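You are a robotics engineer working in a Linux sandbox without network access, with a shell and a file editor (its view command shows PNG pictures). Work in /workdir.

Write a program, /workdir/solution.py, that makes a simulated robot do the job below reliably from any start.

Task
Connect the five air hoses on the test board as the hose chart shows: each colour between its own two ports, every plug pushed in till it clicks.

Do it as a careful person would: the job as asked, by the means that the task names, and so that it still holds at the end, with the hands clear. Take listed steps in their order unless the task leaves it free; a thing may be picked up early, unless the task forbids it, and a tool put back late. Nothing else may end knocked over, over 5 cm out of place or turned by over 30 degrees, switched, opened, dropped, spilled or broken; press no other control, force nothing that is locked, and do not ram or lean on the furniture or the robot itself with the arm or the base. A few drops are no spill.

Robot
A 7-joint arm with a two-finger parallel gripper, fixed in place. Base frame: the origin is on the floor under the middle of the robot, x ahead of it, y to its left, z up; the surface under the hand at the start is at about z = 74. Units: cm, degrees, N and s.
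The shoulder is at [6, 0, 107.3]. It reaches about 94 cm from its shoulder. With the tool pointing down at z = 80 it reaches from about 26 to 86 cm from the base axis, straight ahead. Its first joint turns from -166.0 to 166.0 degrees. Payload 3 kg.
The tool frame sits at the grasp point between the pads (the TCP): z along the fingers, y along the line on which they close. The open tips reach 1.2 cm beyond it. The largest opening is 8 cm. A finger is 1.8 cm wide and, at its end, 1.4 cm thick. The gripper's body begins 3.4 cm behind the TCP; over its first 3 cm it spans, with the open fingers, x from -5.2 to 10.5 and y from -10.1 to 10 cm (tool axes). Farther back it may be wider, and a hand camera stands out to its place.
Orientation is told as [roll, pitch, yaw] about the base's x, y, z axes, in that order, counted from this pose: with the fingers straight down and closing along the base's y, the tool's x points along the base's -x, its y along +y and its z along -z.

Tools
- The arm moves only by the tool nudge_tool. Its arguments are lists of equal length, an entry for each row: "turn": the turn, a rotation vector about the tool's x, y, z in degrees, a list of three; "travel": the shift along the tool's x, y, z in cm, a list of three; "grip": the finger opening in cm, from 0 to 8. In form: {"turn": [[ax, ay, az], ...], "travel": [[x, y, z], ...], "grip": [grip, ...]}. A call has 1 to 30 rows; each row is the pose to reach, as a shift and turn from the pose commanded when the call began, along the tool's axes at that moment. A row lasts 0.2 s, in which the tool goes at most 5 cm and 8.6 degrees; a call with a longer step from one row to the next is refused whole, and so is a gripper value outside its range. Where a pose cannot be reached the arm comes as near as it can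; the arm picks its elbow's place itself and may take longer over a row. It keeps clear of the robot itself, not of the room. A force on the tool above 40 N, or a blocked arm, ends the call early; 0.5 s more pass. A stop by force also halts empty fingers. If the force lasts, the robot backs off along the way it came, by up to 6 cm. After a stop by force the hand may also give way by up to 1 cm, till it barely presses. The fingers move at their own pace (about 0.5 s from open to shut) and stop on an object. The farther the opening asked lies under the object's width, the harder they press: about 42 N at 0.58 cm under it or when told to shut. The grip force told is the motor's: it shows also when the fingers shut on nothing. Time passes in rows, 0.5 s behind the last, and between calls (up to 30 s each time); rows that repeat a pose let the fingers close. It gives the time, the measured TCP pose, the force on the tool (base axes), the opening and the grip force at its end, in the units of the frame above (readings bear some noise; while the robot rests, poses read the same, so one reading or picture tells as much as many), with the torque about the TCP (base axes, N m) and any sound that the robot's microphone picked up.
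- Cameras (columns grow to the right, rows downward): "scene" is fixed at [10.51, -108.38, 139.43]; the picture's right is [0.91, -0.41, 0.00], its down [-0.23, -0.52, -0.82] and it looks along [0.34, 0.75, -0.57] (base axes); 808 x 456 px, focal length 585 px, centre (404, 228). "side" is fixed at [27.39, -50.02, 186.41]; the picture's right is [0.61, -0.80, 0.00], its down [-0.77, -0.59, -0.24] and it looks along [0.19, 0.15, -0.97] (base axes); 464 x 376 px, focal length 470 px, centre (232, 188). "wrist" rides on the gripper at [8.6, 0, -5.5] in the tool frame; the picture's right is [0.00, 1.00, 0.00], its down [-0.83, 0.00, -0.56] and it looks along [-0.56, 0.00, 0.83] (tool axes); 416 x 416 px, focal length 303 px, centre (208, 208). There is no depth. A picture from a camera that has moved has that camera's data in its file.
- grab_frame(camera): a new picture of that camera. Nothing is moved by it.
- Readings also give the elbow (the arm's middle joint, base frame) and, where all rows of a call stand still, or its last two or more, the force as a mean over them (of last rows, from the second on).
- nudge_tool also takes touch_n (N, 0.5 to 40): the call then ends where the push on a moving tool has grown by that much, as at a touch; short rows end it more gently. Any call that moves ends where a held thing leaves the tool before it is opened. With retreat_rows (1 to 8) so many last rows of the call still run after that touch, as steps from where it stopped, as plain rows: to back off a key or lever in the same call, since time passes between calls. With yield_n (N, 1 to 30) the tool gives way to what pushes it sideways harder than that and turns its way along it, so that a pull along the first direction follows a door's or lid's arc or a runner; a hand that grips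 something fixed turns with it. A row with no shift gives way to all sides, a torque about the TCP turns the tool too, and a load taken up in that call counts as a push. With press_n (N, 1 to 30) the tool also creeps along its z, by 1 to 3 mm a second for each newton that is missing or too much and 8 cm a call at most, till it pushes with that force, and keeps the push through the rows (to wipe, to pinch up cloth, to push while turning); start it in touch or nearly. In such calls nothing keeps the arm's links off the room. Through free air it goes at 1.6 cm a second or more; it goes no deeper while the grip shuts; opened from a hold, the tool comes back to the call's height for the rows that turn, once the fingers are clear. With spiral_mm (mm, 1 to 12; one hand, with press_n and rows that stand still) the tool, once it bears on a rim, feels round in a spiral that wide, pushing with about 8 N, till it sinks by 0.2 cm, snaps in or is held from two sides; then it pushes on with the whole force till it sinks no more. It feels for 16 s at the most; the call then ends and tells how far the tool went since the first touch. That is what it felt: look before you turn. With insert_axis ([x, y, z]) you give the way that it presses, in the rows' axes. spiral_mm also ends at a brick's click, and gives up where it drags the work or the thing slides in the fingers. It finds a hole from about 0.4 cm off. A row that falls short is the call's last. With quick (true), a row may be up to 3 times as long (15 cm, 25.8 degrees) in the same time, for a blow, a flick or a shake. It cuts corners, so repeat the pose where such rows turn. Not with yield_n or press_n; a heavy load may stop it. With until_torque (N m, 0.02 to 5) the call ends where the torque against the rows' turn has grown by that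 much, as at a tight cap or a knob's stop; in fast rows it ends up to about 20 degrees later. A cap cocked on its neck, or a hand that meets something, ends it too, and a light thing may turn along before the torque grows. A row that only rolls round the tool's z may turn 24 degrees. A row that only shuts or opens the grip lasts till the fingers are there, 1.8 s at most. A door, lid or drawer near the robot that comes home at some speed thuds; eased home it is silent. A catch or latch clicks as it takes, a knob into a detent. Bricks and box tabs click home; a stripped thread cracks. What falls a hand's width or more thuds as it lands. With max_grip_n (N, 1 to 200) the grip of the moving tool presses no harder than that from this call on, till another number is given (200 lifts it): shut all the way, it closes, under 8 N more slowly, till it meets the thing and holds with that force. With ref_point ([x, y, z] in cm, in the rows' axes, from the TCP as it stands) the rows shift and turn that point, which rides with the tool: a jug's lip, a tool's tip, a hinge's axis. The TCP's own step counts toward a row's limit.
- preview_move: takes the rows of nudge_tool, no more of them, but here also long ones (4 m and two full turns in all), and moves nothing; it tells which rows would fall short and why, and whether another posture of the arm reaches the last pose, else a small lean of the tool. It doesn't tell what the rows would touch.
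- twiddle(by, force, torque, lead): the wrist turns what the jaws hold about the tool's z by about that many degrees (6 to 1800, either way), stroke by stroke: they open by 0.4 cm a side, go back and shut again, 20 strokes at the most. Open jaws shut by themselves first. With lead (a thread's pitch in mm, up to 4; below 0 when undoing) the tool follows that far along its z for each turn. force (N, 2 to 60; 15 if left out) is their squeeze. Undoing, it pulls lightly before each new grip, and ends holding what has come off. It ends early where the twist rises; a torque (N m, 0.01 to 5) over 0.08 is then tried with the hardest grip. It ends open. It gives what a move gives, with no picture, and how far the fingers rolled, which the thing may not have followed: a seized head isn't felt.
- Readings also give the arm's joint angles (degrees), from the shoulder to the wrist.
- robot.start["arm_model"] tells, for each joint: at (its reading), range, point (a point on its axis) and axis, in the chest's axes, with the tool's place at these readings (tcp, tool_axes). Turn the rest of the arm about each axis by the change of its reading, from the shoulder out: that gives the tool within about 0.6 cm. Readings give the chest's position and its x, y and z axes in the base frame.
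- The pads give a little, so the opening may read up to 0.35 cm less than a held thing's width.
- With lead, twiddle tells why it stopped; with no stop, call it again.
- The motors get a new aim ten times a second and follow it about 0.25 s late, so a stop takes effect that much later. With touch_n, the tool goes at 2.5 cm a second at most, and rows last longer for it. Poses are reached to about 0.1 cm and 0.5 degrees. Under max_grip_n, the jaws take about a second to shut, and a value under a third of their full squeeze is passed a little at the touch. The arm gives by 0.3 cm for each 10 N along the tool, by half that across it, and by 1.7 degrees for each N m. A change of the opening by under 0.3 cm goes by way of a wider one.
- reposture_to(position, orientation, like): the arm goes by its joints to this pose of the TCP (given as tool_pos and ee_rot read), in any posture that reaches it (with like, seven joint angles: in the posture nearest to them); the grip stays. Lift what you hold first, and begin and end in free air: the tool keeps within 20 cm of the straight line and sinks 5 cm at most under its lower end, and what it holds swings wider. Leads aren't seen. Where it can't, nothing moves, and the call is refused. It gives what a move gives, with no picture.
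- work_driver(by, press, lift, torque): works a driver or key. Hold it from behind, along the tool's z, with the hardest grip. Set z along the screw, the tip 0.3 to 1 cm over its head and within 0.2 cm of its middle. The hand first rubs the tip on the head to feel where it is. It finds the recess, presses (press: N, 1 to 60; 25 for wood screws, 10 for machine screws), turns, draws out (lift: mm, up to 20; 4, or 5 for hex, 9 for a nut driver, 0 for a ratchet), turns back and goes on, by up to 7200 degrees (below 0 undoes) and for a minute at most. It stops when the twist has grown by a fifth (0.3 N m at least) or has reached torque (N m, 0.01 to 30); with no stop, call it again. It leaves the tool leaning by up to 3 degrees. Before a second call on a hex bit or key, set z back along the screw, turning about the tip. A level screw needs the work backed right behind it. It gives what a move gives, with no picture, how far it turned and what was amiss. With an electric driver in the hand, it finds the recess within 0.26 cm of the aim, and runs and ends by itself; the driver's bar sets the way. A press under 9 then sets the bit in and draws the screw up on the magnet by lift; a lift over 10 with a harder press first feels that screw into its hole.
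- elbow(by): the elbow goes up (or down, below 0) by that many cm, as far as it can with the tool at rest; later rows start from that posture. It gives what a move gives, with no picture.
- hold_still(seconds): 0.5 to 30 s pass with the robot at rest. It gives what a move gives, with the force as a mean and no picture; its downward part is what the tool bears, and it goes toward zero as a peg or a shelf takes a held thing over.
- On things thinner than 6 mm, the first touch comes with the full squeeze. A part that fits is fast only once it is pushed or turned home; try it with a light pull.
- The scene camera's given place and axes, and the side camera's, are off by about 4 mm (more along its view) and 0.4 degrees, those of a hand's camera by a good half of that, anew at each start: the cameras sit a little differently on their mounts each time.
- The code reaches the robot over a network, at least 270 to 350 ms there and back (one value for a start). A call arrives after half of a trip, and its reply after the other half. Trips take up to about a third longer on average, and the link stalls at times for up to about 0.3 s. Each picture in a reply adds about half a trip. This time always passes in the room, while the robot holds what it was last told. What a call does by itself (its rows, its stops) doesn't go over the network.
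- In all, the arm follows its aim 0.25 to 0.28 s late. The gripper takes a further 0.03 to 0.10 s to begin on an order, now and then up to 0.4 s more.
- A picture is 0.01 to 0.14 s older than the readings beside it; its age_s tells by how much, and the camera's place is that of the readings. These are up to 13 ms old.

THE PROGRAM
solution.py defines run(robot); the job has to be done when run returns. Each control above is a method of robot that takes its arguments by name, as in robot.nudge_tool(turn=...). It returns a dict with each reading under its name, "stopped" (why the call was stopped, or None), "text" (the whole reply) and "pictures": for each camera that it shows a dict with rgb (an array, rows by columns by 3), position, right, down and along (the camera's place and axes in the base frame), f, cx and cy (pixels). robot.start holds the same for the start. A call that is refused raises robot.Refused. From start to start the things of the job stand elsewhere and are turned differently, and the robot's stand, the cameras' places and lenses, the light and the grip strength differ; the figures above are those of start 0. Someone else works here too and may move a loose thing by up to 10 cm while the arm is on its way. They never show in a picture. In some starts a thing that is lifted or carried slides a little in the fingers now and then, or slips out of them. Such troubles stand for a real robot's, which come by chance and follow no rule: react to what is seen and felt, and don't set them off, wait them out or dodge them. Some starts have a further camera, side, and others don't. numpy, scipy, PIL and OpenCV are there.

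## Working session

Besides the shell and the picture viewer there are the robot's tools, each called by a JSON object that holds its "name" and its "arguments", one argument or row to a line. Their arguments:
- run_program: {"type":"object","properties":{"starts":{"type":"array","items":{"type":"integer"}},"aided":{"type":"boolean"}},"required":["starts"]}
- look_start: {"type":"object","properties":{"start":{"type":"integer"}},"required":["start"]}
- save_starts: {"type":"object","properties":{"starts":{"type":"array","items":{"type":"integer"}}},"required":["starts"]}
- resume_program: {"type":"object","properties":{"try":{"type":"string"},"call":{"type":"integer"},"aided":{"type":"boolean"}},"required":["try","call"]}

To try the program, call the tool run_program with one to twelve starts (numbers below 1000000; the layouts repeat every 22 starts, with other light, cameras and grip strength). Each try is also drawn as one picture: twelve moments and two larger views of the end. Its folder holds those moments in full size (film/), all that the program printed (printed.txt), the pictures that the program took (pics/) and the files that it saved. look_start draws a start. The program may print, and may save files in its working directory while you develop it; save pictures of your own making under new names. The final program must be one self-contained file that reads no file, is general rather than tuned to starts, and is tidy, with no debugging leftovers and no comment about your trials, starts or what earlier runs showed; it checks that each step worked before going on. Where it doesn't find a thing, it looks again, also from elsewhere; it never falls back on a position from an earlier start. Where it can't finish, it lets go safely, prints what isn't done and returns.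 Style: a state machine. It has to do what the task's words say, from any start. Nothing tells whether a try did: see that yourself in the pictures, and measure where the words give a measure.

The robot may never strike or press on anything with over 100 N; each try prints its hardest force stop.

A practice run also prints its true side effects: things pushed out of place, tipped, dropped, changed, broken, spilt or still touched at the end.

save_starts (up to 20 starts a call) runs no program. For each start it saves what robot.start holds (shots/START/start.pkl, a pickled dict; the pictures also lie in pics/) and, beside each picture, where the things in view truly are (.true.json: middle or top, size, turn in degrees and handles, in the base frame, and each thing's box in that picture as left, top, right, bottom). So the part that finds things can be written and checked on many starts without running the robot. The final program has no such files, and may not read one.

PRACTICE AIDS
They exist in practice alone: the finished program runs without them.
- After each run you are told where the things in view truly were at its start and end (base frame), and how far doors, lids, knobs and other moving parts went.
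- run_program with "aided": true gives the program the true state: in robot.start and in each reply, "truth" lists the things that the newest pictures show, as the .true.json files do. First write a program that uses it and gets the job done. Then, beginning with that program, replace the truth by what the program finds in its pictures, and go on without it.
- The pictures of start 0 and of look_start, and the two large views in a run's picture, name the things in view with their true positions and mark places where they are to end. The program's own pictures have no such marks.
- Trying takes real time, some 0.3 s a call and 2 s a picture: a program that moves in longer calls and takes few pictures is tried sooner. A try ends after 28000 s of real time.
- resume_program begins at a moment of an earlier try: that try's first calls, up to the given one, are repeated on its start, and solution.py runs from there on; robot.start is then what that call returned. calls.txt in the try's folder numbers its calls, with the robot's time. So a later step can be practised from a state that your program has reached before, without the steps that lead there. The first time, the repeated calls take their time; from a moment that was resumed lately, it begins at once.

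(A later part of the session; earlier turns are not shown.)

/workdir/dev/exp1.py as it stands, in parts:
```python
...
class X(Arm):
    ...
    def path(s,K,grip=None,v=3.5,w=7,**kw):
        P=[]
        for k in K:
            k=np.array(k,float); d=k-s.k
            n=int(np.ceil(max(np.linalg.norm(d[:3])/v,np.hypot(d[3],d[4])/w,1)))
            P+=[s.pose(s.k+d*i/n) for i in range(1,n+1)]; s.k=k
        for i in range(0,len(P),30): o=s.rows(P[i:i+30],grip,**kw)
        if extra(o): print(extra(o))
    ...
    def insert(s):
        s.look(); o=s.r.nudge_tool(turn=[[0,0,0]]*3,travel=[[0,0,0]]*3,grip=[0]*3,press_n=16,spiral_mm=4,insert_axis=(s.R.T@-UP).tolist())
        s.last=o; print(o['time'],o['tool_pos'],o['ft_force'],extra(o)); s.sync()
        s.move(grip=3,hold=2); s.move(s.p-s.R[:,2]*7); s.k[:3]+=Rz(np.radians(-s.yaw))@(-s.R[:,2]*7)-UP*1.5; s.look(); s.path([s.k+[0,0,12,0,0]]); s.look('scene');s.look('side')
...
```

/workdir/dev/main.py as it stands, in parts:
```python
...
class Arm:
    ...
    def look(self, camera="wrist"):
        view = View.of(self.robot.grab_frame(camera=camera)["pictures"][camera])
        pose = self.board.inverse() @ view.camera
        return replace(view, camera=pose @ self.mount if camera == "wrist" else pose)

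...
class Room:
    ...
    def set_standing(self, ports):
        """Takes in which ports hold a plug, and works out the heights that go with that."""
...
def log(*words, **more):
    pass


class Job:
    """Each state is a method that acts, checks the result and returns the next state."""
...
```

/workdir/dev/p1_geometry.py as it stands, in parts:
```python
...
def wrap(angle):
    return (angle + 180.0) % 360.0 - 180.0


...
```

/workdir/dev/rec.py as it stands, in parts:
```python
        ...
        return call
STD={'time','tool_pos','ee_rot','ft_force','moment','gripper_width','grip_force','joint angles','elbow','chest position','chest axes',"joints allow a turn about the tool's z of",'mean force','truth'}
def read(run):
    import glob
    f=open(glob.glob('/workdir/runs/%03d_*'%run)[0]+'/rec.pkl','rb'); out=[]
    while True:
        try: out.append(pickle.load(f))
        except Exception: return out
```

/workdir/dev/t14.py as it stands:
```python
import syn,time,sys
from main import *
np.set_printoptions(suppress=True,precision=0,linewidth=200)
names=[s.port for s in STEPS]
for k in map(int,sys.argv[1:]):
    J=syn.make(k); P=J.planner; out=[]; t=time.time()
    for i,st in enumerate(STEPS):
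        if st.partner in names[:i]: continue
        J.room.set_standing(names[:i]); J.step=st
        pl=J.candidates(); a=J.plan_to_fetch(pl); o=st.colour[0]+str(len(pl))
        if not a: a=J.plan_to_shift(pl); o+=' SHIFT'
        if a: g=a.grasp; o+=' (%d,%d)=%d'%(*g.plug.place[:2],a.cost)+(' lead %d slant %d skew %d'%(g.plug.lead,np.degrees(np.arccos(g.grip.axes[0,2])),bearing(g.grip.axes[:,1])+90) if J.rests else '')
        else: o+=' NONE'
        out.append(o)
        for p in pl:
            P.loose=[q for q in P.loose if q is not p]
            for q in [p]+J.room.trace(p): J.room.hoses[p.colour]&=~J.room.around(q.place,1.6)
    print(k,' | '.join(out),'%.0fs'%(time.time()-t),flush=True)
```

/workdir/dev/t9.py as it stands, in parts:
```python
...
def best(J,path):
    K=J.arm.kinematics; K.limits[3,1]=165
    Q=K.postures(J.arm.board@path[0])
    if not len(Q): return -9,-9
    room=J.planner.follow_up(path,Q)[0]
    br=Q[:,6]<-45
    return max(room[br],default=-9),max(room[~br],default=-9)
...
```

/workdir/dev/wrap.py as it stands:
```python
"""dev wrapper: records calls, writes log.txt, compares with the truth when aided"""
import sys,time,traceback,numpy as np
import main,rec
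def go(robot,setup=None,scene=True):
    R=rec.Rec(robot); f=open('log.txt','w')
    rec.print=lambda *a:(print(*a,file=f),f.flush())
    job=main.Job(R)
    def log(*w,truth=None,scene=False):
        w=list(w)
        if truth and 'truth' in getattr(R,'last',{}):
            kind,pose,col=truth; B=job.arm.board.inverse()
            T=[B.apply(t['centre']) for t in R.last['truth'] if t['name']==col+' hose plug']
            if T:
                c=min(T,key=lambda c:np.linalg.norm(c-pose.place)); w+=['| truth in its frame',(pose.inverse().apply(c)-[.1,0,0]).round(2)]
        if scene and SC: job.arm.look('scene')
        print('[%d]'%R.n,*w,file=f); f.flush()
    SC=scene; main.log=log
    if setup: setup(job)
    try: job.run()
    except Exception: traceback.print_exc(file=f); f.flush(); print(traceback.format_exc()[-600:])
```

```bash
cd /workdir; cat > solution.py <<'E'
import sys; sys.path.insert(0,'/workdir/dev')
import wrap
def run(robot):
    wrap.go(robot)
E
```

```text
(no output)
```

{"name": "run_program", "arguments": {
  "starts": [0,1,4,9],
  "aided": true
}}

```text
start 0: the program ran to its end; ended at 977 s after 479 calls; force stops 2, the hardest at 40 N; side effects: none; picture: runs/017_start0/film.png
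truly, at the start (base frame, cm): blue air hose middle [51.7, -51.4, 74.4]; blue hose plug middle [51.0, -34.0, 74.6], turned 2.0 degrees; blue hose plug middle [52.4, -68.8, 74.6], turned 2.0 degrees; blue air hose middle [55.5, -7.2, 74.4]; blue hose plug middle [55.5, 10.2, 74.6], turned 0.0 degrees; blue hose plug middle [55.5, -24.6, 74.6], turned 0.0 degrees; red air hose middle [56.4, -54.5, 74.4]; red hose plug middle [56.4, -37.1, 74.6], turned 0.0 degrees; red hose plug middle [56.4, -71.9, 74.6], turned 0.0 degrees; yellow air hose middle [49.3, -5.3, 74.4]; yellow hose plug middle [49.1, 12.1, 74.6], turned 1.0 degrees; yellow hose plug middle [49.5, -22.7, 74.6], turned 1.0 degrees; green air hose middle [62.4, -5.8, 74.4]; green hose plug middle [63.6, 11.5, 74.6], turned -4.0 degrees; green hose plug middle [61.3, -23.2, 74.6], turned -4.0 degrees
truly, at the end (base frame, cm): blue air hose middle [39.3, -14.4, 89.0]; blue hose plug middle [41.5, -19.0, 80.4], turned 155.0 degrees; blue hose plug middle [41.4, -11.0, 80.0], turned 78.0 degrees; blue air hose middle [32.9, -13.7, 89.2]; blue hose plug middle [32.0, -11.0, 80.0], turned -103.0 degrees; blue hose plug middle [32.0, -19.0, 80.4], turned -90.0 degrees; red air hose middle [42.7, -33.9, 84.4]; red hose plug middle [41.5, -37.8, 80.8], turned -112.0 degrees; red hose plug middle [41.5, -23.5, 80.4], turned 25.0 degrees; yellow air hose middle [43.8, -38.8, 86.8]; yellow hose plug middle [41.5, -28.1, 80.4], turned -28.0 degrees; yellow hose plug middle [41.5, -45.2, 80.8], turned -26.0 degrees; green air hose middle [33.8, -32.4, 88.5]; green hose plug middle [32.0, -38.8, 80.8], turned -79.0 degrees; green hose plug middle [32.0, -23.5, 80.4], turned 30.0 degrees
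PUSHER IN: the arm stopped short: stopped in row 27: the force on the tool passed its limit at 40 N (the readings are from after the stop); the commanded pose is now the measured one
LIFT UP: found no way for the arm
LIFT P: the fingers missed the blue plug at [12.2 40.1  1.2]
AIR 2: the arm stopped short: out of reach
All five hoses are connected.

start 1: the program ran to its end; ended at 1232 s after 664 calls; force stops 0; side effects: none; picture: runs/017_start1/film.png
truly, at the start (base frame, cm): blue air hose middle [64.2, 20.4, 74.4]; blue hose plug middle [53.2, 33.9, 74.6], turned 39.0 degrees; blue hose plug middle [75.2, 7.0, 74.6], turned 39.0 degrees; blue air hose middle [36.6, 57.7, 74.5]; blue hose plug middle [30.2, 73.4, 74.7], turned 7.0 degrees; blue hose plug middle [47.2, 44.1, 74.6], turned 46.0 degrees; red air hose middle [69.0, 29.1, 74.4]; red hose plug middle [54.9, 39.2, 74.6], turned 55.0 degrees; red hose plug middle [83.2, 19.0, 74.6], turned 55.0 degrees; yellow air hose middle [27.9, 58.6, 74.4]; yellow hose plug middle [15.1, 70.4, 74.6], turned 52.0 degrees; yellow hose plug middle [39.1, 45.4, 74.6], turned 37.0 degrees; green air hose middle [38.4, 60.2, 74.3]; green hose plug middle [26.6, 72.9, 74.7], turned 47.0 degrees; green hose plug middle [50.1, 47.3, 74.6], turned 43.0 degrees
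truly, at the end (base frame, cm): blue air hose middle [30.1, 45.3, 88.8]; blue hose plug middle [32.2, 40.6, 80.4], turned 110.0 degrees; blue hose plug middle [26.5, 46.3, 80.0], turned -141.0 degrees; blue air hose middle [20.1, 37.4, 88.9]; blue hose plug middle [19.7, 39.6, 80.0], turned -79.0 degrees; blue hose plug middle [25.4, 33.9, 80.4], turned 7.0 degrees; red air hose middle [28.7, 57.8, 75.3]; red hose plug middle [37.5, 44.4, 74.8], turned 73.0 degrees; red hose plug middle [25.5, 73.8, 75.1], turned -141.0 degrees; yellow air hose middle [45.9, 27.5, 88.2]; yellow hose plug middle [50.7, 22.2, 80.8], turned -41.0 degrees; yellow hose plug middle [38.5, 34.2, 80.4], turned 77.0 degrees; green air hose middle [37.8, 10.3, 78.7]; green hose plug middle [34.8, 3.5, 64.3], turned 115.0 degrees; green hose plug middle [39.5, 19.9, 80.8], turned 144.0 degrees
LIFT A: found no green plug that the hand can get at
LIFT A: found no green plug that the hand can get at
LIFT A: found no green plug that the hand can get at
PUSH P: the plug did not go in
AIR 1: found no way for the arm
AIR 1: found no way for the arm
PUSHER OUT: found no way to the port
PUSHER OUT: found no way to the port
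PUSHER OUT: found no place to put the hose down
PUSHER OUT: found no way for the arm
PUSHER OUT: cannot get at the red plug at [20.  19.7  0.6]
PUSHER OUT: found no way to the port
PUSHER OUT: found no way to the port
PUSHER OUT: found no place to put the hose down
board: the arm stopped short: out of reach
Not done: no plug in LIFT A, PUSHER OUT, PUSH A

start 4: the program ran to its end; ended at 1023 s after 525 calls; force stops 0; side effects: none; picture: runs/017_start4/film.png
truly, at the start (base frame, cm): blue air hose middle [75.5, 3.9, 74.4]; blue hose plug middle [66.1, 18.6, 74.6], turned 33.0 degrees; blue hose plug middle [84.8, -10.8, 74.6], turned 33.0 degrees; blue air hose middle [47.2, 44.7, 74.4]; blue hose plug middle [34.9, 57.1, 74.6], turned 45.0 degrees; blue hose plug middle [59.5, 32.4, 74.6], turned 45.0 degrees; red air hose middle [84.0, 7.0, 74.4]; red hose plug middle [74.9, 21.9, 74.6], turned 32.0 degrees; red hose plug middle [93.1, -7.8, 74.6], turned 32.0 degrees; yellow air hose middle [40.0, 40.3, 74.4]; yellow hose plug middle [25.2, 49.4, 74.6], turned 58.0 degrees; yellow hose plug middle [54.9, 31.2, 74.6], turned 58.0 degrees; green air hose middle [49.0, 50.6, 74.4]; green hose plug middle [37.7, 63.8, 74.6], turned 40.0 degrees; green hose plug middle [60.2, 37.3, 74.6], turned 40.0 degrees
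truly, at the end (base frame, cm): blue air hose middle [41.7, 29.1, 89.2]; blue hose plug middle [40.7, 32.1, 80.0], turned -5.0 degrees; blue hose plug middle [46.3, 26.5, 80.4], turned 17.0 degrees; blue air hose middle [36.2, 24.0, 89.2]; blue hose plug middle [39.6, 19.8, 80.4], turned 157.0 degrees; blue hose plug middle [33.9, 25.4, 80.0], turned 173.0 degrees; red air hose middle [41.6, 41.5, 74.8]; red hose plug middle [29.7, 51.9, 74.8], turned -87.0 degrees; red hose plug middle [53.0, 28.4, 74.7], turned 43.0 degrees; yellow air hose middle [60.7, 13.4, 87.5]; yellow hose plug middle [64.8, 8.0, 80.8], turned -40.0 degrees; yellow hose plug middle [52.6, 20.1, 80.4], turned 74.0 degrees; green air hose middle [49.5, 11.7, 89.0]; green hose plug middle [53.6, 5.8, 80.8], turned -35.0 degrees; green hose plug middle [42.8, 16.6, 80.4], turned 86.0 degrees; hose chart middle [70.2, 46.3, 87.3], turned -47.0 degrees
PUSHER OUT: found no way to the port
PUSHER OUT: found no way to the port
PUSHER OUT: found no place to put the hose down
PUSHER OUT: found no way to the port
PUSHER OUT: found no way to the port
PUSHER OUT: found no place to put the hose down
PUSHER OUT: found no way to the port
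Not done: no plug in PUSHER OUT, PUSH A

start 9: the program ran to its end; ended at 1233 s after 592 calls; force stops 0; side effects: none; picture: runs/017_start9/film.png
truly, at the start (base frame, cm): blue air hose middle [67.8, 29.7, 74.5]; blue hose plug middle [51.3, 32.2, 74.7], turned 93.0 degrees; blue hose plug middle [82.7, 21.2, 74.6], turned 51.0 degrees; blue air hose middle [29.0, 62.7, 74.4]; blue hose plug middle [16.2, 74.4, 74.6], turned 48.0 degrees; blue hose plug middle [41.9, 51.0, 74.6], turned 48.0 degrees; red air hose middle [63.5, 30.1, 74.4]; red hose plug middle [50.1, 41.0, 74.6], turned 56.0 degrees; red hose plug middle [75.7, 17.7, 74.6], turned 42.0 degrees; yellow air hose middle [29.8, 55.6, 74.4]; yellow hose plug middle [17.1, 67.5, 74.6], turned 47.0 degrees; yellow hose plug middle [42.6, 43.8, 74.6], turned 47.0 degrees; green air hose middle [44.9, 56.6, 74.4]; green hose plug middle [34.1, 70.3, 74.6], turned 39.0 degrees; green hose plug middle [55.7, 43.0, 74.6], turned 39.0 degrees
truly, at the end (base frame, cm): blue air hose middle [27.8, 43.0, 89.2]; blue hose plug middle [32.2, 40.6, 80.4], turned -159.0 degrees; blue hose plug middle [26.5, 46.4, 80.0], turned -169.0 degrees; blue air hose middle [21.7, 38.4, 89.2]; blue hose plug middle [25.5, 33.9, 80.4], turned 140.0 degrees; blue hose plug middle [19.8, 39.6, 80.0], turned 98.0 degrees; red air hose middle [31.3, 58.3, 74.8]; red hose plug middle [47.4, 55.7, 74.8], turned 115.0 degrees; red hose plug middle [17.0, 65.9, 74.7], turned -154.0 degrees; yellow air hose middle [45.8, 27.5, 88.1]; yellow hose plug middle [50.7, 22.2, 80.8], turned -44.0 degrees; yellow hose plug middle [38.5, 34.3, 80.4], turned 65.0 degrees; green air hose middle [36.1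, 25.8, 88.4]; green hose plug middle [28.6, 30.7, 80.4], turned 14.0 degrees; green hose plug middle [39.4, 20.0, 80.8], turned 85.0 degrees; hose chart middle [62.4, 59.8, 87.3], turned -37.0 degrees
AIR 1: found no way for the arm
AIR 1: found no way for the arm
PUSHER OUT: found no way to the port
PUSHER OUT: found no way to the port
PUSHER OUT: found no place to put the hose down
PUSHER OUT: found no way to the port
PUSHER OUT: found no place to put the hose down
PUSHER OUT: found no way to the port
PUSHER OUT: found no way to the port
board: the arm stopped short: out of reach
Not done: no plug in PUSHER OUT, PUSH A
```

```bash
cd /workdir; grep -v "swing\|== \| out$\|loose\|^ \[" runs/017_start0/log.txt | cut -c1-175 | head -120
```

```text
[26]   calibration 8 46 [0.6  1.52 0.04] [-0.09  0.13 -0.26]
[35]   plan ['yellow plug at [13.   7.   0.6]', 'yellow plug at [12.6 41.5  0.6]'] ('yellow plug at [12.6 41.5  0.6]', np.float64(-5.2), np.float64(5.0)) ['yellow plug at [18.
[40]   close [12.62 41.45  0.58] 92.0 2.2 0.94 0.0 | truth in its frame [ 0.03  0.1  -0.02]
[40]   grasp 1.6666666666666667 0 60.0 [-0.45  0.    0.96] [ 0. -1.  0.] 3.2
[42]   down 0.07 [-0.9  0.   0.1]
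[43]   width 1.38 42.4
  [47 nudge_tool t=81.0] ['stops so far: 1, the hardest at 40 N', 'stopped in row 27: the force on the tool passed its limit at 40 N (the readings are from after the stop); th
[48] SETBACK the arm stopped short: stopped in row 27: the force on the tool passed its limit at 40 N (the readings are from after the stop); the commanded pose is now the mea
  [49 nudge_tool t=83.2] ['stops so far: 1, the hardest at 40 N']
  [50 nudge_tool t=86.3] ['stops so far: 1, the hardest at 40 N']
  [52 nudge_tool t=91.5] ['stops so far: 1, the hardest at 40 N']
  [53 nudge_tool t=93.0] ['stops so far: 1, the hardest at 40 N']
  [55 nudge_tool t=95.1] ['stops so far: 1, the hardest at 40 N']
  [56 nudge_tool t=96.2] ['stops so far: 1, the hardest at 40 N']
[57]   plan ['yellow plug at [12.7  6.1  0.6]', 'yellow plug at [17.5 40.1  0.8]'] ('yellow hose at [14.2 11.4  0.2]', np.float64(-5.2), np.float64(7.833333333333333)) ['yello
  [58 reposture_to t=101.5] ['stops so far: 1, the hardest at 40 N']
  [59 nudge_tool t=104.0] ['stops so far: 1, the hardest at 40 N']
  [61 nudge_tool t=106.5] ['stops so far: 1, the hardest at 40 N']
[62]   close [14.14 11.45  0.25] -110.5 0.0 0.96 5.5 | truth in its frame [5.56 0.47 0.31]
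[62]   grasp 7.833333333333333 0 90.0 [0.  0.  1.1] [ 0. -1.  0.] 3.2
  [63 nudge_tool t=109.0] ['stops so far: 1, the hardest at 40 N']
  [64 nudge_tool t=111.4] ['stops so far: 1, the hardest at 40 N']
[64]   down 0.1 [-0.2 -0.2  0.4]
  [65 nudge_tool t=113.0] ['stops so far: 1, the hardest at 40 N']
[65]   width 0.33 42.3
  [66 nudge_tool t=118.3] ['stops so far: 1, the hardest at 40 N']
  [67 nudge_tool t=119.6] ['stops so far: 1, the hardest at 40 N']
  [68 nudge_tool t=124.7] ['stops so far: 1, the hardest at 40 N']
  [69 nudge_tool t=131.1] ['stops so far: 1, the hardest at 40 N']
  [70 nudge_tool t=132.7] ['stops so far: 1, the hardest at 40 N']
  [71 nudge_tool t=135.8] ['stops so far: 1, the hardest at 40 N']
  [73 nudge_tool t=141.8] ['stops so far: 1, the hardest at 40 N']
  [74 nudge_tool t=143.0] ['stops so far: 1, the hardest at 40 N']
  [76 nudge_tool t=146.2] ['stops so far: 1, the hardest at 40 N']
  [77 nudge_tool t=147.2] ['stops so far: 1, the hardest at 40 N']
  [79 nudge_tool t=150.0] ['stops so far: 1, the hardest at 40 N']
  [80 nudge_tool t=151.8] ['stops so far: 1, the hardest at 40 N']
[81]   plan ['yellow plug at [ 9.2 40.   0.7]', 'yellow plug at [17.6  6.8  0.6]'] ('yellow plug at [ 9.2 40.   0.7]', np.float64(-8.6), np.float64(3.3333333333333335)) []
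  [82 reposture_to t=157.2] ['stops so far: 1, the hardest at 40 N']
  [83 nudge_tool t=159.6] ['stops so far: 1, the hardest at 40 N']
  [85 nudge_tool t=162.2] ['stops so far: 1, the hardest at 40 N']
[86]   close [ 9.18 39.99  0.64] 104.5 -0.9 0.96 0.0 | truth in its frame [ 0.02  0.14 -0.08]
[86]   grasp 3.3333333333333335 0 42.0 [-0.45  0.    0.96] [ 0. -1.  0.] 3.2
  [87 nudge_tool t=164.9] ['stops so far: 1, the hardest at 40 N']
  [88 nudge_tool t=167.3] ['stops so far: 1, the hardest at 40 N']
[88]   down 0.12 [ 0.3 -0.3 -1. ]
  [89 nudge_tool t=168.9] ['stops so far: 1, the hardest at 40 N']
[89]   width 1.35 42.2
[90]   held [0.11 0.05 0.16] 0.2 0.3 -0.07 0.96 1.35 | truth in its frame [0.22 0.   0.11]
  [91 nudge_tool t=174.5] ['stops so far: 1, the hardest at 40 N']
[91]   lay yellow plug at [ -0.4 -41.6   0.9] -92.5
  [92 reposture_to t=177.9] ['stops so far: 1, the hardest at 40 N']
  [93 nudge_tool t=183.3] ['stops so far: 1, the hardest at 40 N']
[94]   held [0.03 0.   0.2 ] -0.3 -0.1 -0.85 0.88 1.35 | truth in its frame [0.06 0.01 0.05]
  [95 nudge_tool t=185.3] ['stops so far: 1, the hardest at 40 N']
  [96 nudge_tool t=192.8] ['the tool went since the first touch: [-0.29, -0.34, -0.72]', 'stops so far: 1, the hardest at 40 N', 'stopped in row 3: it sank and bears again, or
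[96]   pushed [-0.23 -0.3   1.57] False [-0.7  0.5  7.1] 192.8
  [97 nudge_tool t=195.3] ['heard: snap', 'stops so far: 1, the hardest at 40 N']
[97]   again [-0.21 -0.27  1.24] True [-2.5  2.9 17.4] 195.3
  [98 nudge_tool t=197.8] ['stops so far: 1, the hardest at 40 N']
  [99 nudge_tool t=199.6] ['stops so far: 1, the hardest at 40 N']
  [100 nudge_tool t=201.2] ['stops so far: 1, the hardest at 40 N']
[101]   stands [-0.05  0.04  1.22] 0.96 | truth in its frame [-0.01 -0.16 -0.05]
  [102 nudge_tool t=204.7] ['stops so far: 1, the hardest at 40 N']
  [104 nudge_tool t=210.8] ['stops so far: 1, the hardest at 40 N']
  [105 nudge_tool t=212.2] ['stops so far: 1, the hardest at 40 N']
  [107 nudge_tool t=214.7] ['stops so far: 1, the hardest at 40 N']
  [108 nudge_tool t=215.8] ['stops so far: 1, the hardest at 40 N']
  [110 nudge_tool t=218.2] ['stops so far: 1, the hardest at 40 N']
  [111 nudge_tool t=219.3] ['stops so far: 1, the hardest at 40 N']
[112]   plan ['green plug at [24.8  6.5  0.6]', 'green plug at [27.1 41.   0.8]'] ('green plug at [27.1 41.   0.8]', np.float64(-5.0), np.float64(5.0)) []
  [113 reposture_to t=225.6] ['stops so far: 1, the hardest at 40 N']
  [114 nudge_tool t=228.1] ['stops so far: 1, the hardest at 40 N']
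  [116 nudge_tool t=230.6] ['stops so far: 1, the hardest at 40 N']
[117]   close [27.04 40.91  0.56] 85.2 -0.7 0.96 0.0 | truth in its frame [-0.04  0.03  0.  ]
[117]   grasp 3.3333333333333335 0 42.0 [-0.45  0.    0.96] [ 0. -1.  0.] 3.2
  [118 nudge_tool t=233.4] ['stops so far: 1, the hardest at 40 N']
  [119 nudge_tool t=235.7] ['stops so far: 1, the hardest at 40 N']
[119]   down 0.07 [-0.2  1.4  0.3]
  [120 nudge_tool t=237.3] ['stops so far: 1, the hardest at 40 N']
[120]   width 1.39 42.7
[121]   held [-0.01  0.05  0.21] -0.8 0.2 -0.36 0.97 1.39 | truth in its frame [-0.04  0.07 -0.04]
  [122 nudge_tool t=242.9] ['stops so far: 1, the hardest at 40 N']
[122]   lay green plug at [-11.3 -34.9   0.9] -101.25
  REFUSED reposture_to it found no way there; nothing moved
  REFUSED reposture_to it found no way there; nothing moved
  REFUSED reposture_to it found no way there; nothing moved
  REFUSED reposture_to it found no way there; nothing moved
  REFUSED reposture_to it found no way there; nothing moved
  REFUSED reposture_to it found no way there; nothing moved
  REFUSED reposture_to it found no way there; nothing moved
  REFUSED reposture_to it found no way there; nothing moved
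  REFUSED reposture_to it found no way there; nothing moved
  REFUSED reposture_to it found no way there; nothing moved
  REFUSED reposture_to it found no way there; nothing moved
  REFUSED reposture_to it found no way there; nothing moved
[135] SETBACK found no way for the arm
  [136 nudge_tool t=250.1] ['stops so far: 1, the hardest at 40 N']
  [137 nudge_tool t=252.8] ['stops so far: 1, the hardest at 40 N']
  [138 nudge_tool t=259.2] ['stops so far: 1, the hardest at 40 N']
  [139 nudge_tool t=260.9] ['stops so far: 1, the hardest at 40 N']
  [140 nudge_tool t=264.2] ['stops so far: 1, the hardest at 40 N']
  [142 nudge_tool t=270.3] ['stops so far: 1, the hardest at 40 N']
  [143 nudge_tool t=271.8] ['stops so far: 1, the hardest at 40 N']
  [145 nudge_tool t=274.9] ['stops so far: 1, the hardest at 40 N']
  [146 nudge_tool t=276.0] ['stops so far: 1, the hardest at 40 N']
  [148 nudge_tool t=278.7] ['stops so far: 1, the hardest at 40 N']
  [149 nudge_tool t=279.7] ['stops so far: 1, the hardest at 40 N']
[150]   plan ['green plug at [17.   5.9  0.6]', 'green plug at [12.4 39.7  0.9]'] ('green plug at [12.4 39.7  0.9]', np.float64(-11.0), np.float64(0.0)) []
  [151 reposture_to t=286.0] ['stops so far: 1, the hardest at 40 N']
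  [152 nudge_tool t=288.4] ['stops so far: 1, the hardest at 40 N']
  [154 nudge_tool t=290.9] ['stops so far: 1, the hardest at 40 N']
[155]   close [12.41 39.69  0.87] 95.6 13.2 0.96 0.0 | truth in its frame [-0.    0.09  0.02]
[155]   grasp 0.0 0 38.0 [-0.45  0.    0.75] [ 0. -1.  0.] 3.2
  [156 nudge_tool t=293.6] ['stops so far: 1, the hardest at 40 N']
  [157 nudge_tool t=295.9] ['stops so far: 1, the hardest at 40 N']
[157]   down 0.07 [0.4 0.3 0.3]
  [158 nudge_tool t=297.5] ['stops so far: 1, the hardest at 40 N']
[158]   width 1.39 41.7
[159]   held [0.04 0.05 0.11] 0.4 -0.9 0.08 0.96 1.39 | truth in its frame [ 0.06  0.   -0.02]
```

View /workdir/runs/017_start0/film.png

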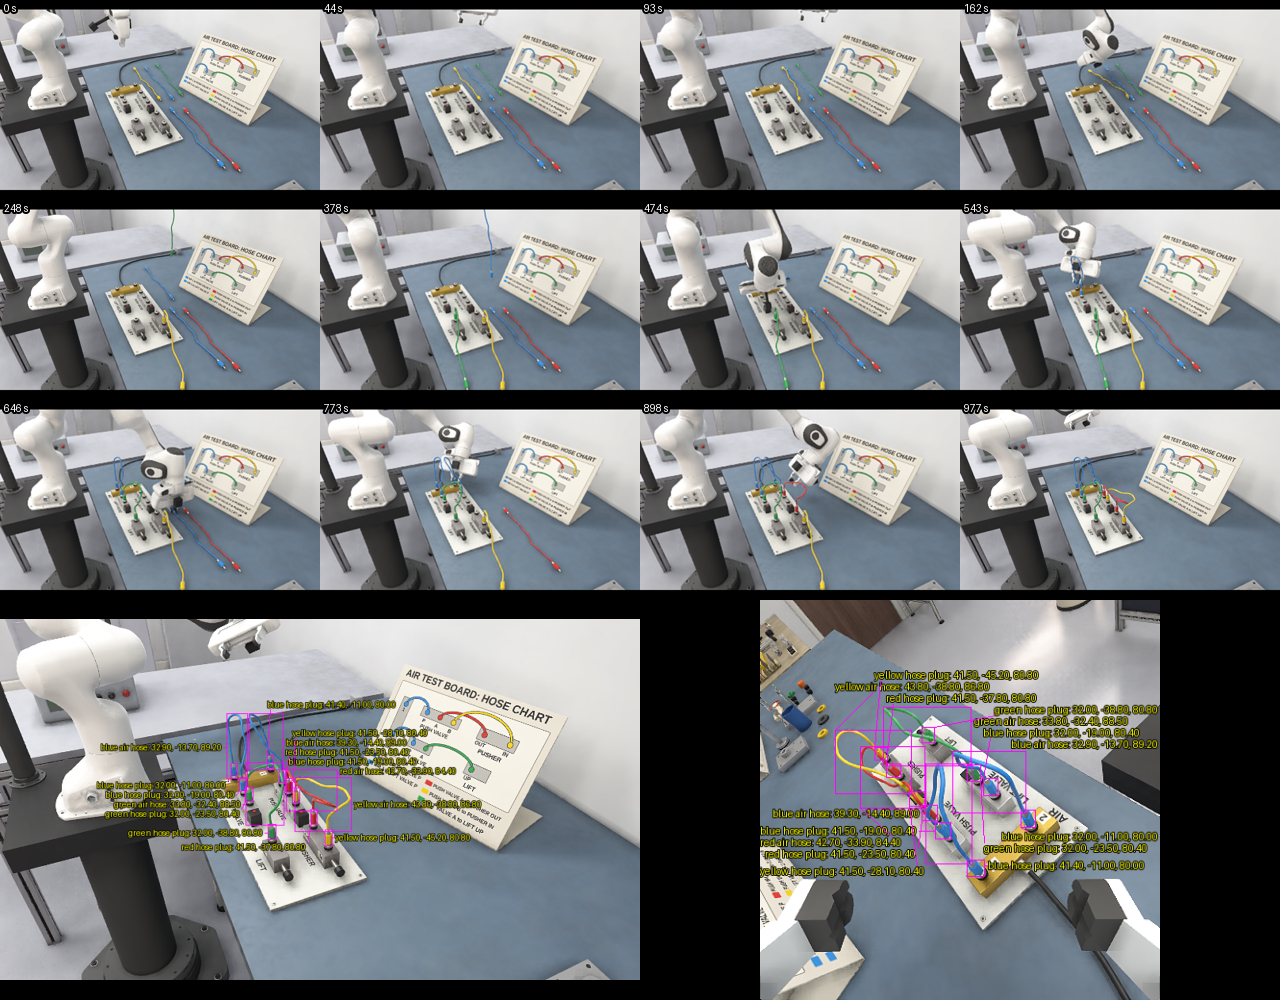

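```bash
cd /workdir/dev; sed -i "s/'mean force','truth'}/'mean force','truth','stops so far','the tool went since the first touch'}/" rec.py
cat > lg.py <<'E'
"""lg.py run start [first last] [-a]: compact log"""
import sys,re,glob
a=[x for x in sys.argv[1:] if x[0]!='-']; f=glob.glob('/workdir/runs/%03d_start%s/log.txt'%(int(a[0]),a[1]))[0]
lo,hi=(int(a[2]),int(a[3])) if len(a)>2 else (0,1e9); n=0; prev=None
for l in open(f):
    l=l.rstrip(); g=re.match(r'\s*\[(\d+)',l); n=int(g[1]) if g else n
    l=re.sub(r"'stops so far[^']*',? ?|'the tool went[^']*',? ?|np.float64|plug at | \(the readings.*|truth in its frame ","",l); l=re.sub(r'(\.\d\d)\d+',r'\1',l); l=re.sub(r' +',' ',l)
    if not lo<=n<=hi or l.endswith('[]') and 'plan' not in l or l==prev: continue
    if '-a' not in sys.argv and re.search(r'swing|== | out$|loose|^ \[ ?-?\d+\. |it sank|heard: snap|down 0.[01]|width 1.[234]',l): continue
    if '-s' in sys.argv and not re.search('SETBACK|REFUSED|heard|lean|stopped|Traceback|Error|check|calib|plan',l): continue
    prev=l; print(l[:190])
E
python lg.py 17 0 160 999; cat > dbg.py <<'E'
from t3 import *
np.set_printoptions(suppress=True,precision=1,linewidth=190)
def load(run,start):
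    d=glob.glob('/workdir/runs/%03d_start%d'%(run,start))[0]; L=read(d+'/rec.pkl'); return L
class Replay:
    """feeds the recorded replies back to a Job, up to a call"""
    class Refused(Exception): pass
    class End(BaseException): pass
    def __init__(s,L,upto): s.L=L; s.start=L[0][2]; s.n=0; s.upto=upto
    def __getattr__(s,name):
        def call(**kw):
            if s.n>=s.upto: raise s.End
            s.n+=1; n,k,o=s.L[s.n]
            assert n==name,(s.n,n,name)
            if 'refused' in o: raise s.Refused
            return o
        return call
E
```

```text
[160] lay green [-11.3 -34.9 0.9] -101.25
[163] held [-0. 0.01 0.12] 0.2 -1.6 -0.33 0.84 1.39 | [-0.03 -0.01 0.04]
[165] pushed [-0.07 0. 1.22] True [-0.6 0.3 5.5] 321.2
[169] stands [-0.02 0.02 1.19] 0.91 | [-0.04 -0.04 -0.09]
[180] plan ['blue [19.9 4.7 0.6]', 'blue [19.3 39.4 0.5]'] ('blue [19.9 4.7 0.6]', (-4.5), (6.66)) ['blue [12. 40. 0.6]']
[185] close [19.83 4.79 0.56] -83.5 1.4 0.92 0.0 | [ 0.11 -0.05 0.01]
[185] grasp 5.0 0 90.0 [0. 0. 0.75] [ 0. -1. 0.] 3.2
[204] plan ['blue [12.1 40.2 1.1]', 'blue [14.5 -4.6 0.7]'] ('blue [12.1 40.2 1.1]', (-9.9), (1.66)) []
[209] close [12.16 40.11 1.21] 100.9 -1.9 0.94 0.0 | [-0. 0.13 0.05]
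[209] grasp 1.66 0 38.0 [-0.45 0. 0.96] [ 0. -1. 0.] 3.2
 [212 nudge_tool t=418.2] ['stopped in row 1: the force on the tool passed its limit at 40 N
[212] width 0.0 28.4
[213] SETBACK the fingers missed the blue [12.2 40.1 1.2]
[225] plan ['blue [12. 40.2 0.7]', 'blue [23. 7.6 0.6]'] ('blue [12. 40.2 0.7]', (-10.0), (1.66)) []
[230] close [12.01 40.2 0.65] 102.9 -0.4 0.93 0.0 | [-0. 0.08 0. ]
[230] grasp 3.33 0 42.0 [-0.45 0. 0.96] [ 0. -1. 0.] 3.2
[234] held [0.05 0.03 0.14] 1.6 0.4 -0.26 0.97 1.34 | [ 0.08 -0.07 -0.07]
[235] lay blue [15.4 28. 0.9] 10.0
[238] held [0.02 0.04 0.18] 1.4 0.5 -1.99 0.93 1.34 | [-0.05 0.04 -0.11]
[240] pushed [-0.05 0.01 1.35] False [-0.2 -0.8 6.7] 494.7
[241] again [-0.06 0.01 1.08] True [-3.1 -9.1 18. ] 497.1
[245] stands [-0.02 0.01 1.23] 0.93 | [ 0. 0.08 -0.08]
[249] SETBACK the arm stopped short: out of reach
[258] plan ['blue [17. 29. 0.7]'] ('blue [17. 29. 0.7]', (-0.0), (1.66)) []
[263] close [16.95 28.91 0.84] 33.3 14.2 0.94 0.0 | [-0.18 -0.01 0.1 ]
[263] grasp 0.0 0 38.0 [-0.45 0. 0.75] [ 0. -1. 0.] 3.2
[267] held [-0.37 0.03 0.29] -0.2 2.3 -0.96 0.95 1.37 | [-0.32 0.02 -0.18]
[269] held [ 0. 0.01 -0.05] -0.0 -0.4 -1.1 0.96 1.37 | [ 0.02 0.03 -0.17]
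[271] pushed [-0.09 -0.04 1.64] False [-0.8 0.4 6.9] 550.4
[272] again [-0.06 -0. 1.28] True [-1. 3.2 16.8] 552.9
[276] stands [-0.03 0.05 1.24] 0.95 | [ 0.01 -0.07 -0.07]
[284] plan ['green [-11. -36.1 1. ]'] ('green [-11. -36.1 1. ]', (-11.6), (0.0)) []
[289] close [-11.03 -36.16 0.9 ] -101.3 16.2 0.97 0.0 | [ 0.05 -0.05 0.11]
[289] grasp 0.0 0 38.0 [-0.45 0. 0.75] [ 0. -1. 0.] 3.2
[293] held [0.09 0.02 0.15] -0.5 -2.1 -0.22 0.95 1.36 | [ 0.24 -0.02 -0.15]
[296] held [0.06 0.05 0.1 ] -0.2 -1.7 -1.1 0.95 1.36 | [ 0.1 0.05 -0.16]
[298] pushed [-0.04 -0.04 1.24] True [-0.3 0.6 7.2] 605.2
[302] stands [0. 0. 1.23] 0.96 | [ 0. -0.02 -0.1 ]
[313] plan ['blue [14.5 -4.6 0.6]', 'blue [ 15.9 -39.1 0.6]'] ('blue [14.5 -4.6 0.6]', (-7.6), (5.0)) ['blue [12. 40. 0.6]']
[318] close [14.47 -4.7 0.54] 92.2 4.0 0.93 0.0 | [0.07 0.06 0.03]
[318] grasp 5.0 0 90.0 [0. 0. 0.75] [ 0. -1. 0.] 3.2
[337] plan ['blue [24.9 8.4 0.8]', 'blue [11.9 40.3 0.7]'] ('blue [11.9 40.3 0.7]', (-8.1), (3.33)) []
[342] close [12.01 40.19 0.64] 100.5 -0.1 0.93 0.0 | [0. 0.08 0.02]
[342] grasp 3.33 0 42.0 [-0.45 0. 0.96] [ 0. -1. 0.] 3.2
[346] held [0.06 0.03 0.11] 0.1 0.5 -0.12 0.96 1.36 | [0.18 0.03 0.03]
[347] lay blue [14. 35.4 0.9] 31.25
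[350] held [0.03 0.04 0.04] 0.5 -0.7 -1.1 0.79 1.36 | [ 0.05 -0.03 0. ]
[352] pushed [-0.05 -0.08 1.22] True [-1.4 -0.6 5.6] 725.0
[356] stands [-0.03 -0.02 1.16] 0.96 | [-0.07 0. -0.07]
[364] plan ['blue [ 5.4 37.5 0.9]'] ('blue [ 5.4 37.5 0.9]', (7.1), (6.66)) []
[369] close [ 5.36 37.51 0.87] 72.9 14.5 0.94 0.0 | [-0.07 0.07 0.09]
[369] grasp 0.0 0 38.0 [-0.45 0. 0.75] [ 0. -1. 0.] 2.3
[373] held [0.03 0.02 0.15] 0.7 -2.0 -0.29 0.96 1.35 | [ 0.13 0.05 -0.1 ]
[375] held [0.01 0.02 0.05] 0.4 -0.7 -0.84 0.86 1.34 | [ 0.1 -0.01 -0.18]
[377] pushed [-0.1 -0.03 1.62] False [-1.2 0.3 7.1] 772.5
[378] again [-0.07 0. 1.27] True [-1.7 2.2 17.4] 774.9
[382] stands [-0.03 0.09 1.25] 0.81 | [ 0.02 -0.11 -0.16]
[394] plan ['red [19.9 -7.7 0.7]', 'red [ 19.8 -42.2 0.6]'] ('red [19.9 -7.7 0.7]', (-5.5), (3.33)) []
[399] close [19.89 -7.78 0.63] 88.7 0.3 0.96 0.0 | [ 0.06 0.1 -0.07]
[399] grasp 3.33 0 42.0 [-0.45 0. 0.96] [ 0. -1. 0.] 3.2
[403] held [-0.04 0.01 0.05] -0.2 -1.9 -0.05 0.95 1.37 | [ 0. -0.01 0.02]
[404] lay red [ 7.2 -34.7 0.9] -46.25
[408] held [-0.01 0.02 0.1 ] -0.2 0.5 -0.59 0.96 1.37 | [-0.01 -0.01 -0.08]
[410] pushed [-0. 0.05 1.21] True [-1.5 0.5 6.8] 842.6
[414] stands [0.01 0.06 1.19] 0.93 | [-0.04 0.02 -0.01]
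[422] plan ['red [ 12.2 -31.3 1.6]'] ('red [ 12.2 -31.3 1.6]', (-3.6), (3.33)) []
[427] close [ 12.14 -31.32 1.51] -42.7 35.1 0.97 0.0 | [ 0.01 -0.04 0.02]
[427] grasp 5.0 0 46.0 [-0.45 0. 0.96] [ 0. -1. 0.] 3.2
[431] held [ 0. 0.01 -0.02] 0.0 0.6 -0.36 0.94 1.35 | [-0.09 0.05 -0.15]
[433] held [-0. 0.07 0.11] 1.6 0.5 -1.74 0.92 1.35 | [-0.05 0.03 -0.17]
[435] pushed [ 0.05 -0.05 1.15] True [0.4 0.2 5.7] 894.1
[439] stands [-0. -0.01 1.16] 0.96 | [-0.07 -0.01 -0.1 ]
[447] plan ['yellow [ -0.8 -41.3 0.9]'] ('yellow [ -0.8 -41.3 0.9]', (0.9), (6.66)) []
[452] close [ -0.83 -41.38 0.88] -118.3 7.2 0.97 0.0 | [ 0.07 -0.01 -0.1 ]
[452] grasp 0.0 0 38.0 [-0.45 0. 0.75] [ 0. -1. 0.] 3.2
[456] held [-0.23 0.02 0.16] 0.8 -2.1 -0.22 0.96 1.37 | [-0.07 -0.01 -0.22]
[459] held [0.03 0.03 0.04] 0.5 -1.5 -1.08 0.93 1.37 | [ 0.07 0.04 -0.21]
[461] pushed [ 0.05 -0.04 1.24] True [-0.3 0.4 8.2] 946.9
[465] stands [ 0. -0.01 1.23] 0.94 | [ 0. -0.11 -0.1 ]
[473] check [('PUSHER IN', (1.36), 0.58), ('LIFT UP', (1.09), 0.92), ('LIFT P', (1.03), 0.84), ('AIR 2', (1.14), 0.89), ('LIFT A', (1.13), 0.92), ('PUSH P', (1.14), 0.84), ('AIR 1', (1.14), 
[479] check [('PUSHER IN', (1.11), 0.91)]
```

```bash
cd /workdir/dev; cat > snap.py <<'E'
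"""snapshots of a Job at each state; load(run,start,call) gives the Job as it was at the last state begun at or before that call"""
import pickle,zlib,glob,copy,numpy as np
MAPS=('bare','covered','tall','supply','hoses','ceiling','standing')
def dump(job,n,name,f):
    a=job.arm; slim=lambda r:{k:v for k,v in r.items() if k!='pictures'}
    d=dict(job={k:v for k,v in vars(job).items() if k not in('arm','room','planner')},room={k:getattr(job.room,k) for k in MAPS},loose=job.planner.loose,
      arm=dict(reply=slim(a.reply),board=a.board,mount=a.mount,opening=a.opening,aim=a.aim,pops=a.pops),start=slim(a.robot.start))
    pickle.dump((n,name,zlib.compress(pickle.dumps(d),1)),f); f.flush()
class Fake:
    def __init__(s,start): s.start=start
def load(run,start,call,state=None):
    import main
    f=open(glob.glob('/workdir/runs/%03d_start%d/snap.pkl'%(run,start))[0],'rb'); best=None
    while True:
        try: n,name,z=pickle.load(f)
        except EOFError: break
        if n<=call and (state is None or name==state): best=n,name,z
    d=pickle.loads(zlib.decompress(best[2])); J=main.Job(Fake(d['start'])); vars(J).update(d['job']); vars(J.arm).update(d['arm']); vars(J.room).update(d['room'])
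    if J.step: J.step=next(s for s in main.STEPS if s.port==J.step.port)
    J.room.set_standing(J.room.standing); J.planner.loose=d['loose']; J.at=best[:2]; return J
E
python - <<'E'
s=open('wrap.py').read()
s=s.replace("import main,rec","import main,rec,snap").replace("    job=main.Job(R)\n","    job=main.Job(R); sf=open('snap.pkl','wb')\n").replace("        w=list(w)\n","        w=list(w)\n        if w[0]=='==': snap.dump(job,R.n,w[1],sf)\n")
open('wrap.py','w').write(s)
E
cat > resnap.py <<'E'
import sys,main,snap,dbg
for st in map(int,sys.argv[2:]):
    run=int(sys.argv[1]); L=dbg.load(run,st); R=dbg.Replay(L,len(L)-1); J=main.Job(R); f=open('/workdir/runs/%03d_start%d/snap.pkl'%(run,st),'wb')
    def log(*w,truth=None,scene=False):
        if w[0]=='==': snap.dump(J,R.n,w[1],f)
        if scene: J.arm.look('scene')
    main.log=log
    try: J.run()
    except BaseException as e: print('ended',st,R.n,repr(e))
E
export OMP_NUM_THREADS=1 OPENBLAS_NUM_THREADS=1; time (python resnap.py 17 0 4 > o1.txt 2>&1 & python resnap.py 17 1 9 > o2.txt 2>&1; wait); grep ended o1.txt o2.txt; for s in 1 4 9; do echo "-- $s"; python lg.py 17 $s -s | cut -c1-150 | grep -v "plan \['[a-z]* \[[^]]*\]', '[a-z]* \[[^]]*\]'\] (.*\[\]$" | head -32; done
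```

```text
-- 1
[26] calibration 8 45 [ 0.52 -0.98 -0.01] [0.1 0.09 0.46]
[35] plan ['yellow [13.3 9. 0.6]', 'yellow [14. 43.5 0.6]'] ('yellow [14. 43.5 0.6]', (-5.1), (5.0)) ['yellow [ 9. 40. 0.6]']
[148] plan ['blue [14.3 27. 0.7]'] ('blue [14.3 27. 0.7]', (0.5), (3.33)) []
[173] plan [] None []
[188] plan [] None []
[209] plan [] None []
[210] SETBACK found no green plug that the hand can get at
[228] plan [] None []
[249] plan [] None []
[250] SETBACK found no green plug that the hand can get at
[268] plan [] None []
[289] plan [] None []
[290] SETBACK found no green plug that the hand can get at
[335] SETBACK the plug did not go in
[378] plan ['blue [14.2 30.3 0.9]'] ('blue [14.2 30.3 0.9]', (-0.1), (5.0)) []
 REFUSED reposture_to it found no way there; nothing moved
[382] SETBACK found no way for the arm
[391] plan ['blue [14.2 30.3 0.7]'] ('blue [14.2 30.3 0.7]', (-1.2), (3.33)) []
 REFUSED reposture_to it found no way there; nothing moved
[395] SETBACK found no way for the arm
[404] plan ['blue [14.2 30.3 0.8]'] ('blue [14.2 30.3 0.8]', (12.0), (17.66)) ['blue [21.4 30. 0.6]']
[422] plan ['blue [21.4 24.5 0.7]'] ('blue [21.4 24.5 0.7]', (-6.6), (3.33)) []
[461] SETBACK found no way to the port
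[488] SETBACK found no way to the port
[490] SETBACK found no place to put the hose down
 [491 nudge_tool t=923.1] ['heard: thud, thud']
[499] plan ['red [19.9 19.7 0.9]'] ('red [19.9 19.7 0.9]', (-9.3), (0.0)) []
 REFUSED reposture_to it found no way there; nothing moved
[503] SETBACK found no way for the arm
[512] plan ['red [20. 19.7 0.7]'] ('red [20. 19.7 0.7]', (-4.3), (1.66)) []
[520] SETBACK cannot get at the red [20. 19.7 0.6]
[529] plan ['red [20. 19.7 0.7]'] ('red hose at [17.4 22.7 0.2]', (-4.4), (7.33)) ['red [12. 40. 0.6]']
-- 4
[26] calibration 8 46 [-0.16 -0.5 0.02] [ 0.08 -0.34 -0.18]
[65] plan ['green [25.2 42.9 0.6]', 'green [22.5 8.5 0.7]'] ('green [25.2 42.9 0.6]', (-9.6), (1.66)) ['green [12. 40. 0.6]']
[120] plan ['blue [18.5 5.5 0.6]', 'blue [18.5 40.1 0.6]'] ('blue [18.5 40.1 0.6]', (-7.1), (5.0)) ['blue [12. 40. 0.6]']
[171] plan ['blue [16.6 26.9 0.9]'] ('blue [16.6 26.9 0.9]', (-3.8), (0.0)) []
[197] plan ['green [-14.4 -35.5 0.9]'] ('green [-14.4 -35.5 0.9]', (-11.6), (0.0)) []
[224] plan ['blue [ 5.9 -42.9 0.7]'] ('blue [ 5.9 -42.9 0.7]', (4.4), (8.33)) []
[252] plan ['blue [10.8 36.6 0.8]'] ('blue [10.8 36.6 0.8]', (6.1), (5.0)) []
[282] plan ['red [ 21.9 -13.1 0.6]', 'red [ 13.9 -46.7 0.6]'] ('red hose at [ 21. -17. 0.2]', (-2.4), (7.33)) ['red [12. 40. 0.6]']
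[304] plan ['red [12. 39.9 0.7]'] ('red [12. 39.9 0.7]', (-8.0), (3.33)) []
[315] SETBACK found no way to the port
[327] plan ['red [12.1 39.8 0.9]'] ('red [12.1 39.8 0.9]', (-11.4), (0.0)) []
[338] SETBACK found no way to the port
[340] SETBACK found no place to put the hose down
 [341 nudge_tool t=699.6] ['heard: thud, thud']
[352] plan [] None []
[378] SETBACK found no way to the port
[404] SETBACK found no way to the port
[406] SETBACK found no place to put the hose down
 [407 nudge_tool t=812.8] ['heard: thud, thud']
[415] plan ['red [24.5 17.6 0.9]'] ('red hose at [24.4 36.6 0.2]', (3.0), (12.33)) ['red [12. 40. 0.6]']
[451] SETBACK found no way to the port
[463] plan ['yellow [ -0.3 -43.2 0.8]'] ('yellow [ -0.3 -43.2 0.8]', (-6.7), (3.33)) []
[489] check [('PUSHER IN', (1.09), 0.82), ('LIFT UP', (1.12), 0.91), ('LIFT P', (1.05), 0.8), ('AIR 2', (1.07), 0.85), ('LIFT A', (1.12), 0.85), ('PUS
[495] check [('PUSHER IN', (1.09), 0.83), ('LIFT UP', (1.14), 0.91), ('LIFT P', (1.04), 0.78), ('AIR 2', (1.06), 0.85), ('LIFT A', (1.13), 0.86), ('PU
[501] check [('PUSHER IN', (1.09), 0.82), ('LIFT UP', (1.14), 0.91), ('LIFT P', (1.08), 0.81), ('AIR 2', (1.12), 0.83), ('LIFT A', (1.12), 0.87), ('PU
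[507] check [('PUSHER IN', (1.05), 0.83), ('LIFT UP', (1.12), 0.9), ('LIFT P', (1.08), 0.82), ('AIR 2', (1.09), 0.85), ('LIFT A', (1.1), 0.85), ('PUSH
[513] check [('PUSHER IN', (1.13), 0.81), ('LIFT UP', (1.08), 0.9), ('LIFT P', (1.07), 0.79), ('AIR 2', (1.06), 0.85), ('LIFT A', (1.11), 0.88), ('PUS
[519] check [('PUSHER IN', (1.11), 0.82), ('LIFT UP', (1.1), 0.9), ('LIFT P', (0.98), 0.82), ('AIR 2', (1.05), 0.86), ('LIFT A', (1.08), 0.87), ('PUSH
[525] check [('PUSHER IN', (1.09), 0.82), ('LIFT UP', (1.07), 0.91), ('LIFT P', (1.03), 0.82), ('AIR 2', (1.07), 0.85), ('LIFT A', (1.12), 0.88), ('PU
-- 9
[26] calibration 8 44 [-0.83 1.81 -0.01] [-0.09 -0.2 -0.09]
[35] plan ['yellow [14.6 5.5 0.6]', 'yellow [13.3 40. 0.6]'] ('yellow [13.3 40. 0.6]', (-5.5), (5.0)) ['yellow [21. 40. 0.6]']
[89] plan ['green [23.3 -4.3 0.7]', 'green [27.2 30. 0.7]'] ('green hose at [23.8 -0.3 0.2]', (2.7), (15.33)) ['green [12. 40. 0.6]']
 [96 nudge_tool t=191.3] ["stopped in row 8: the force on the tool changed by as much as was asked; the commanded pose now lies on the row's line, as 
[172] plan ['blue [16.4 28.8 0.7]'] ('blue [16.4 28.8 0.7]', (0.1), (5.0)) []
[197] plan ['green [ -7.8 -36. 1.1]'] ('green [ -7.8 -36. 1.1]', (-12.0), (0.0)) []
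[263] plan ['blue [11.3 35.6 0.7]'] ('blue [11.3 35.6 0.7]', (10.9), (8.33)) []
 REFUSED reposture_to it found no way there; nothing moved
[267] SETBACK found no way for the arm
[276] plan ['blue [11.3 35.6 0.7]'] ('blue [11.3 35.6 0.7]', (9.9), (8.33)) []
 REFUSED reposture_to it found no way there; nothing moved
[280] SETBACK found no way for the arm
[289] plan ['blue [11.3 35.6 0.7]'] ('blue [11.3 35.6 0.7]', (10.1), (17.66)) ['blue [21.4 30. 0.6]']
[309] plan ['blue [17.8 29.3 0.7]'] ('blue [17.8 29.3 0.7]', (-5.3), (5.0)) ['blue [ 9.4 35.6 0.6]']
[328] plan ['blue [ 8.8 35.6 0.9]'] ('blue [ 8.8 35.6 0.9]', (7.8), (8.33)) []
[369] SETBACK found no way to the port
[395] SETBACK found no way to the port
[397] SETBACK found no place to put the hose down
 [398 nudge_tool t=839.8] ['heard: thud']
[406] plan ['red [22.2 11.7 0.7]'] ('red hose at [17.9 22.4 0.2]', (0.1), (9.83)) ['red [12. 40. 0.6]']
[431] plan ['red [20.4 10.4 0.9]', 'red [12.7 40.2 0.6]'] ('red [12.7 40.2 0.6]', (-7.2), (3.33)) ['red [12. 40. 0.6]']
[466] SETBACK found no way to the port
[468] SETBACK found no place to put the hose down
 [469 nudge_tool t=993.6] ['heard: thud, thud']
[488] SETBACK found no way to the port
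[515] SETBACK found no way to the port
[527] plan ['yellow [ -1. -42.2 0.9]'] ('yellow [ -1. -42.2 0.9]', (-10.0), (0.0)) []
[554] check [('PUSHER IN', (1.17), 0.92), ('LIFT UP', (1.14), 0.88), ('LIFT P', (1.05), 0.77), ('AIR 2', (1.1), 0.82), ('LIFT A', (1.27), 0.86), ('PUS
[560] check [('PUSHER IN', (1.12), 0.93), ('LIFT UP', (1.08), 0.89), ('LIFT P', (1.12), 0.75), ('AIR 2', (1.14), 0.8), ('LIFT A', (1.2), 0.87), ('PUSH
[565] SETBACK the arm stopped short: out of reach
[574] check [('PUSHER IN', (1.16), 0.92), ('LIFT UP', (1.17), 0.85), ('LIFT P', (1.05), 0.76), ('AIR 2', (1.08), 0.78), ('LIFT A', (1.24), 0.88), ('PU
[580] check [('PUSHER IN', (1.18), 0.92), ('LIFT UP', (1.2), 0.88), ('LIFT P', (1.07), 0.78), ('AIR 2', (1.13), 0.8), ('LIFT A', (1.25), 0.88), ('PUSH
real	2m9.225s
user	3m53.371s
sys	0m3.265s
```

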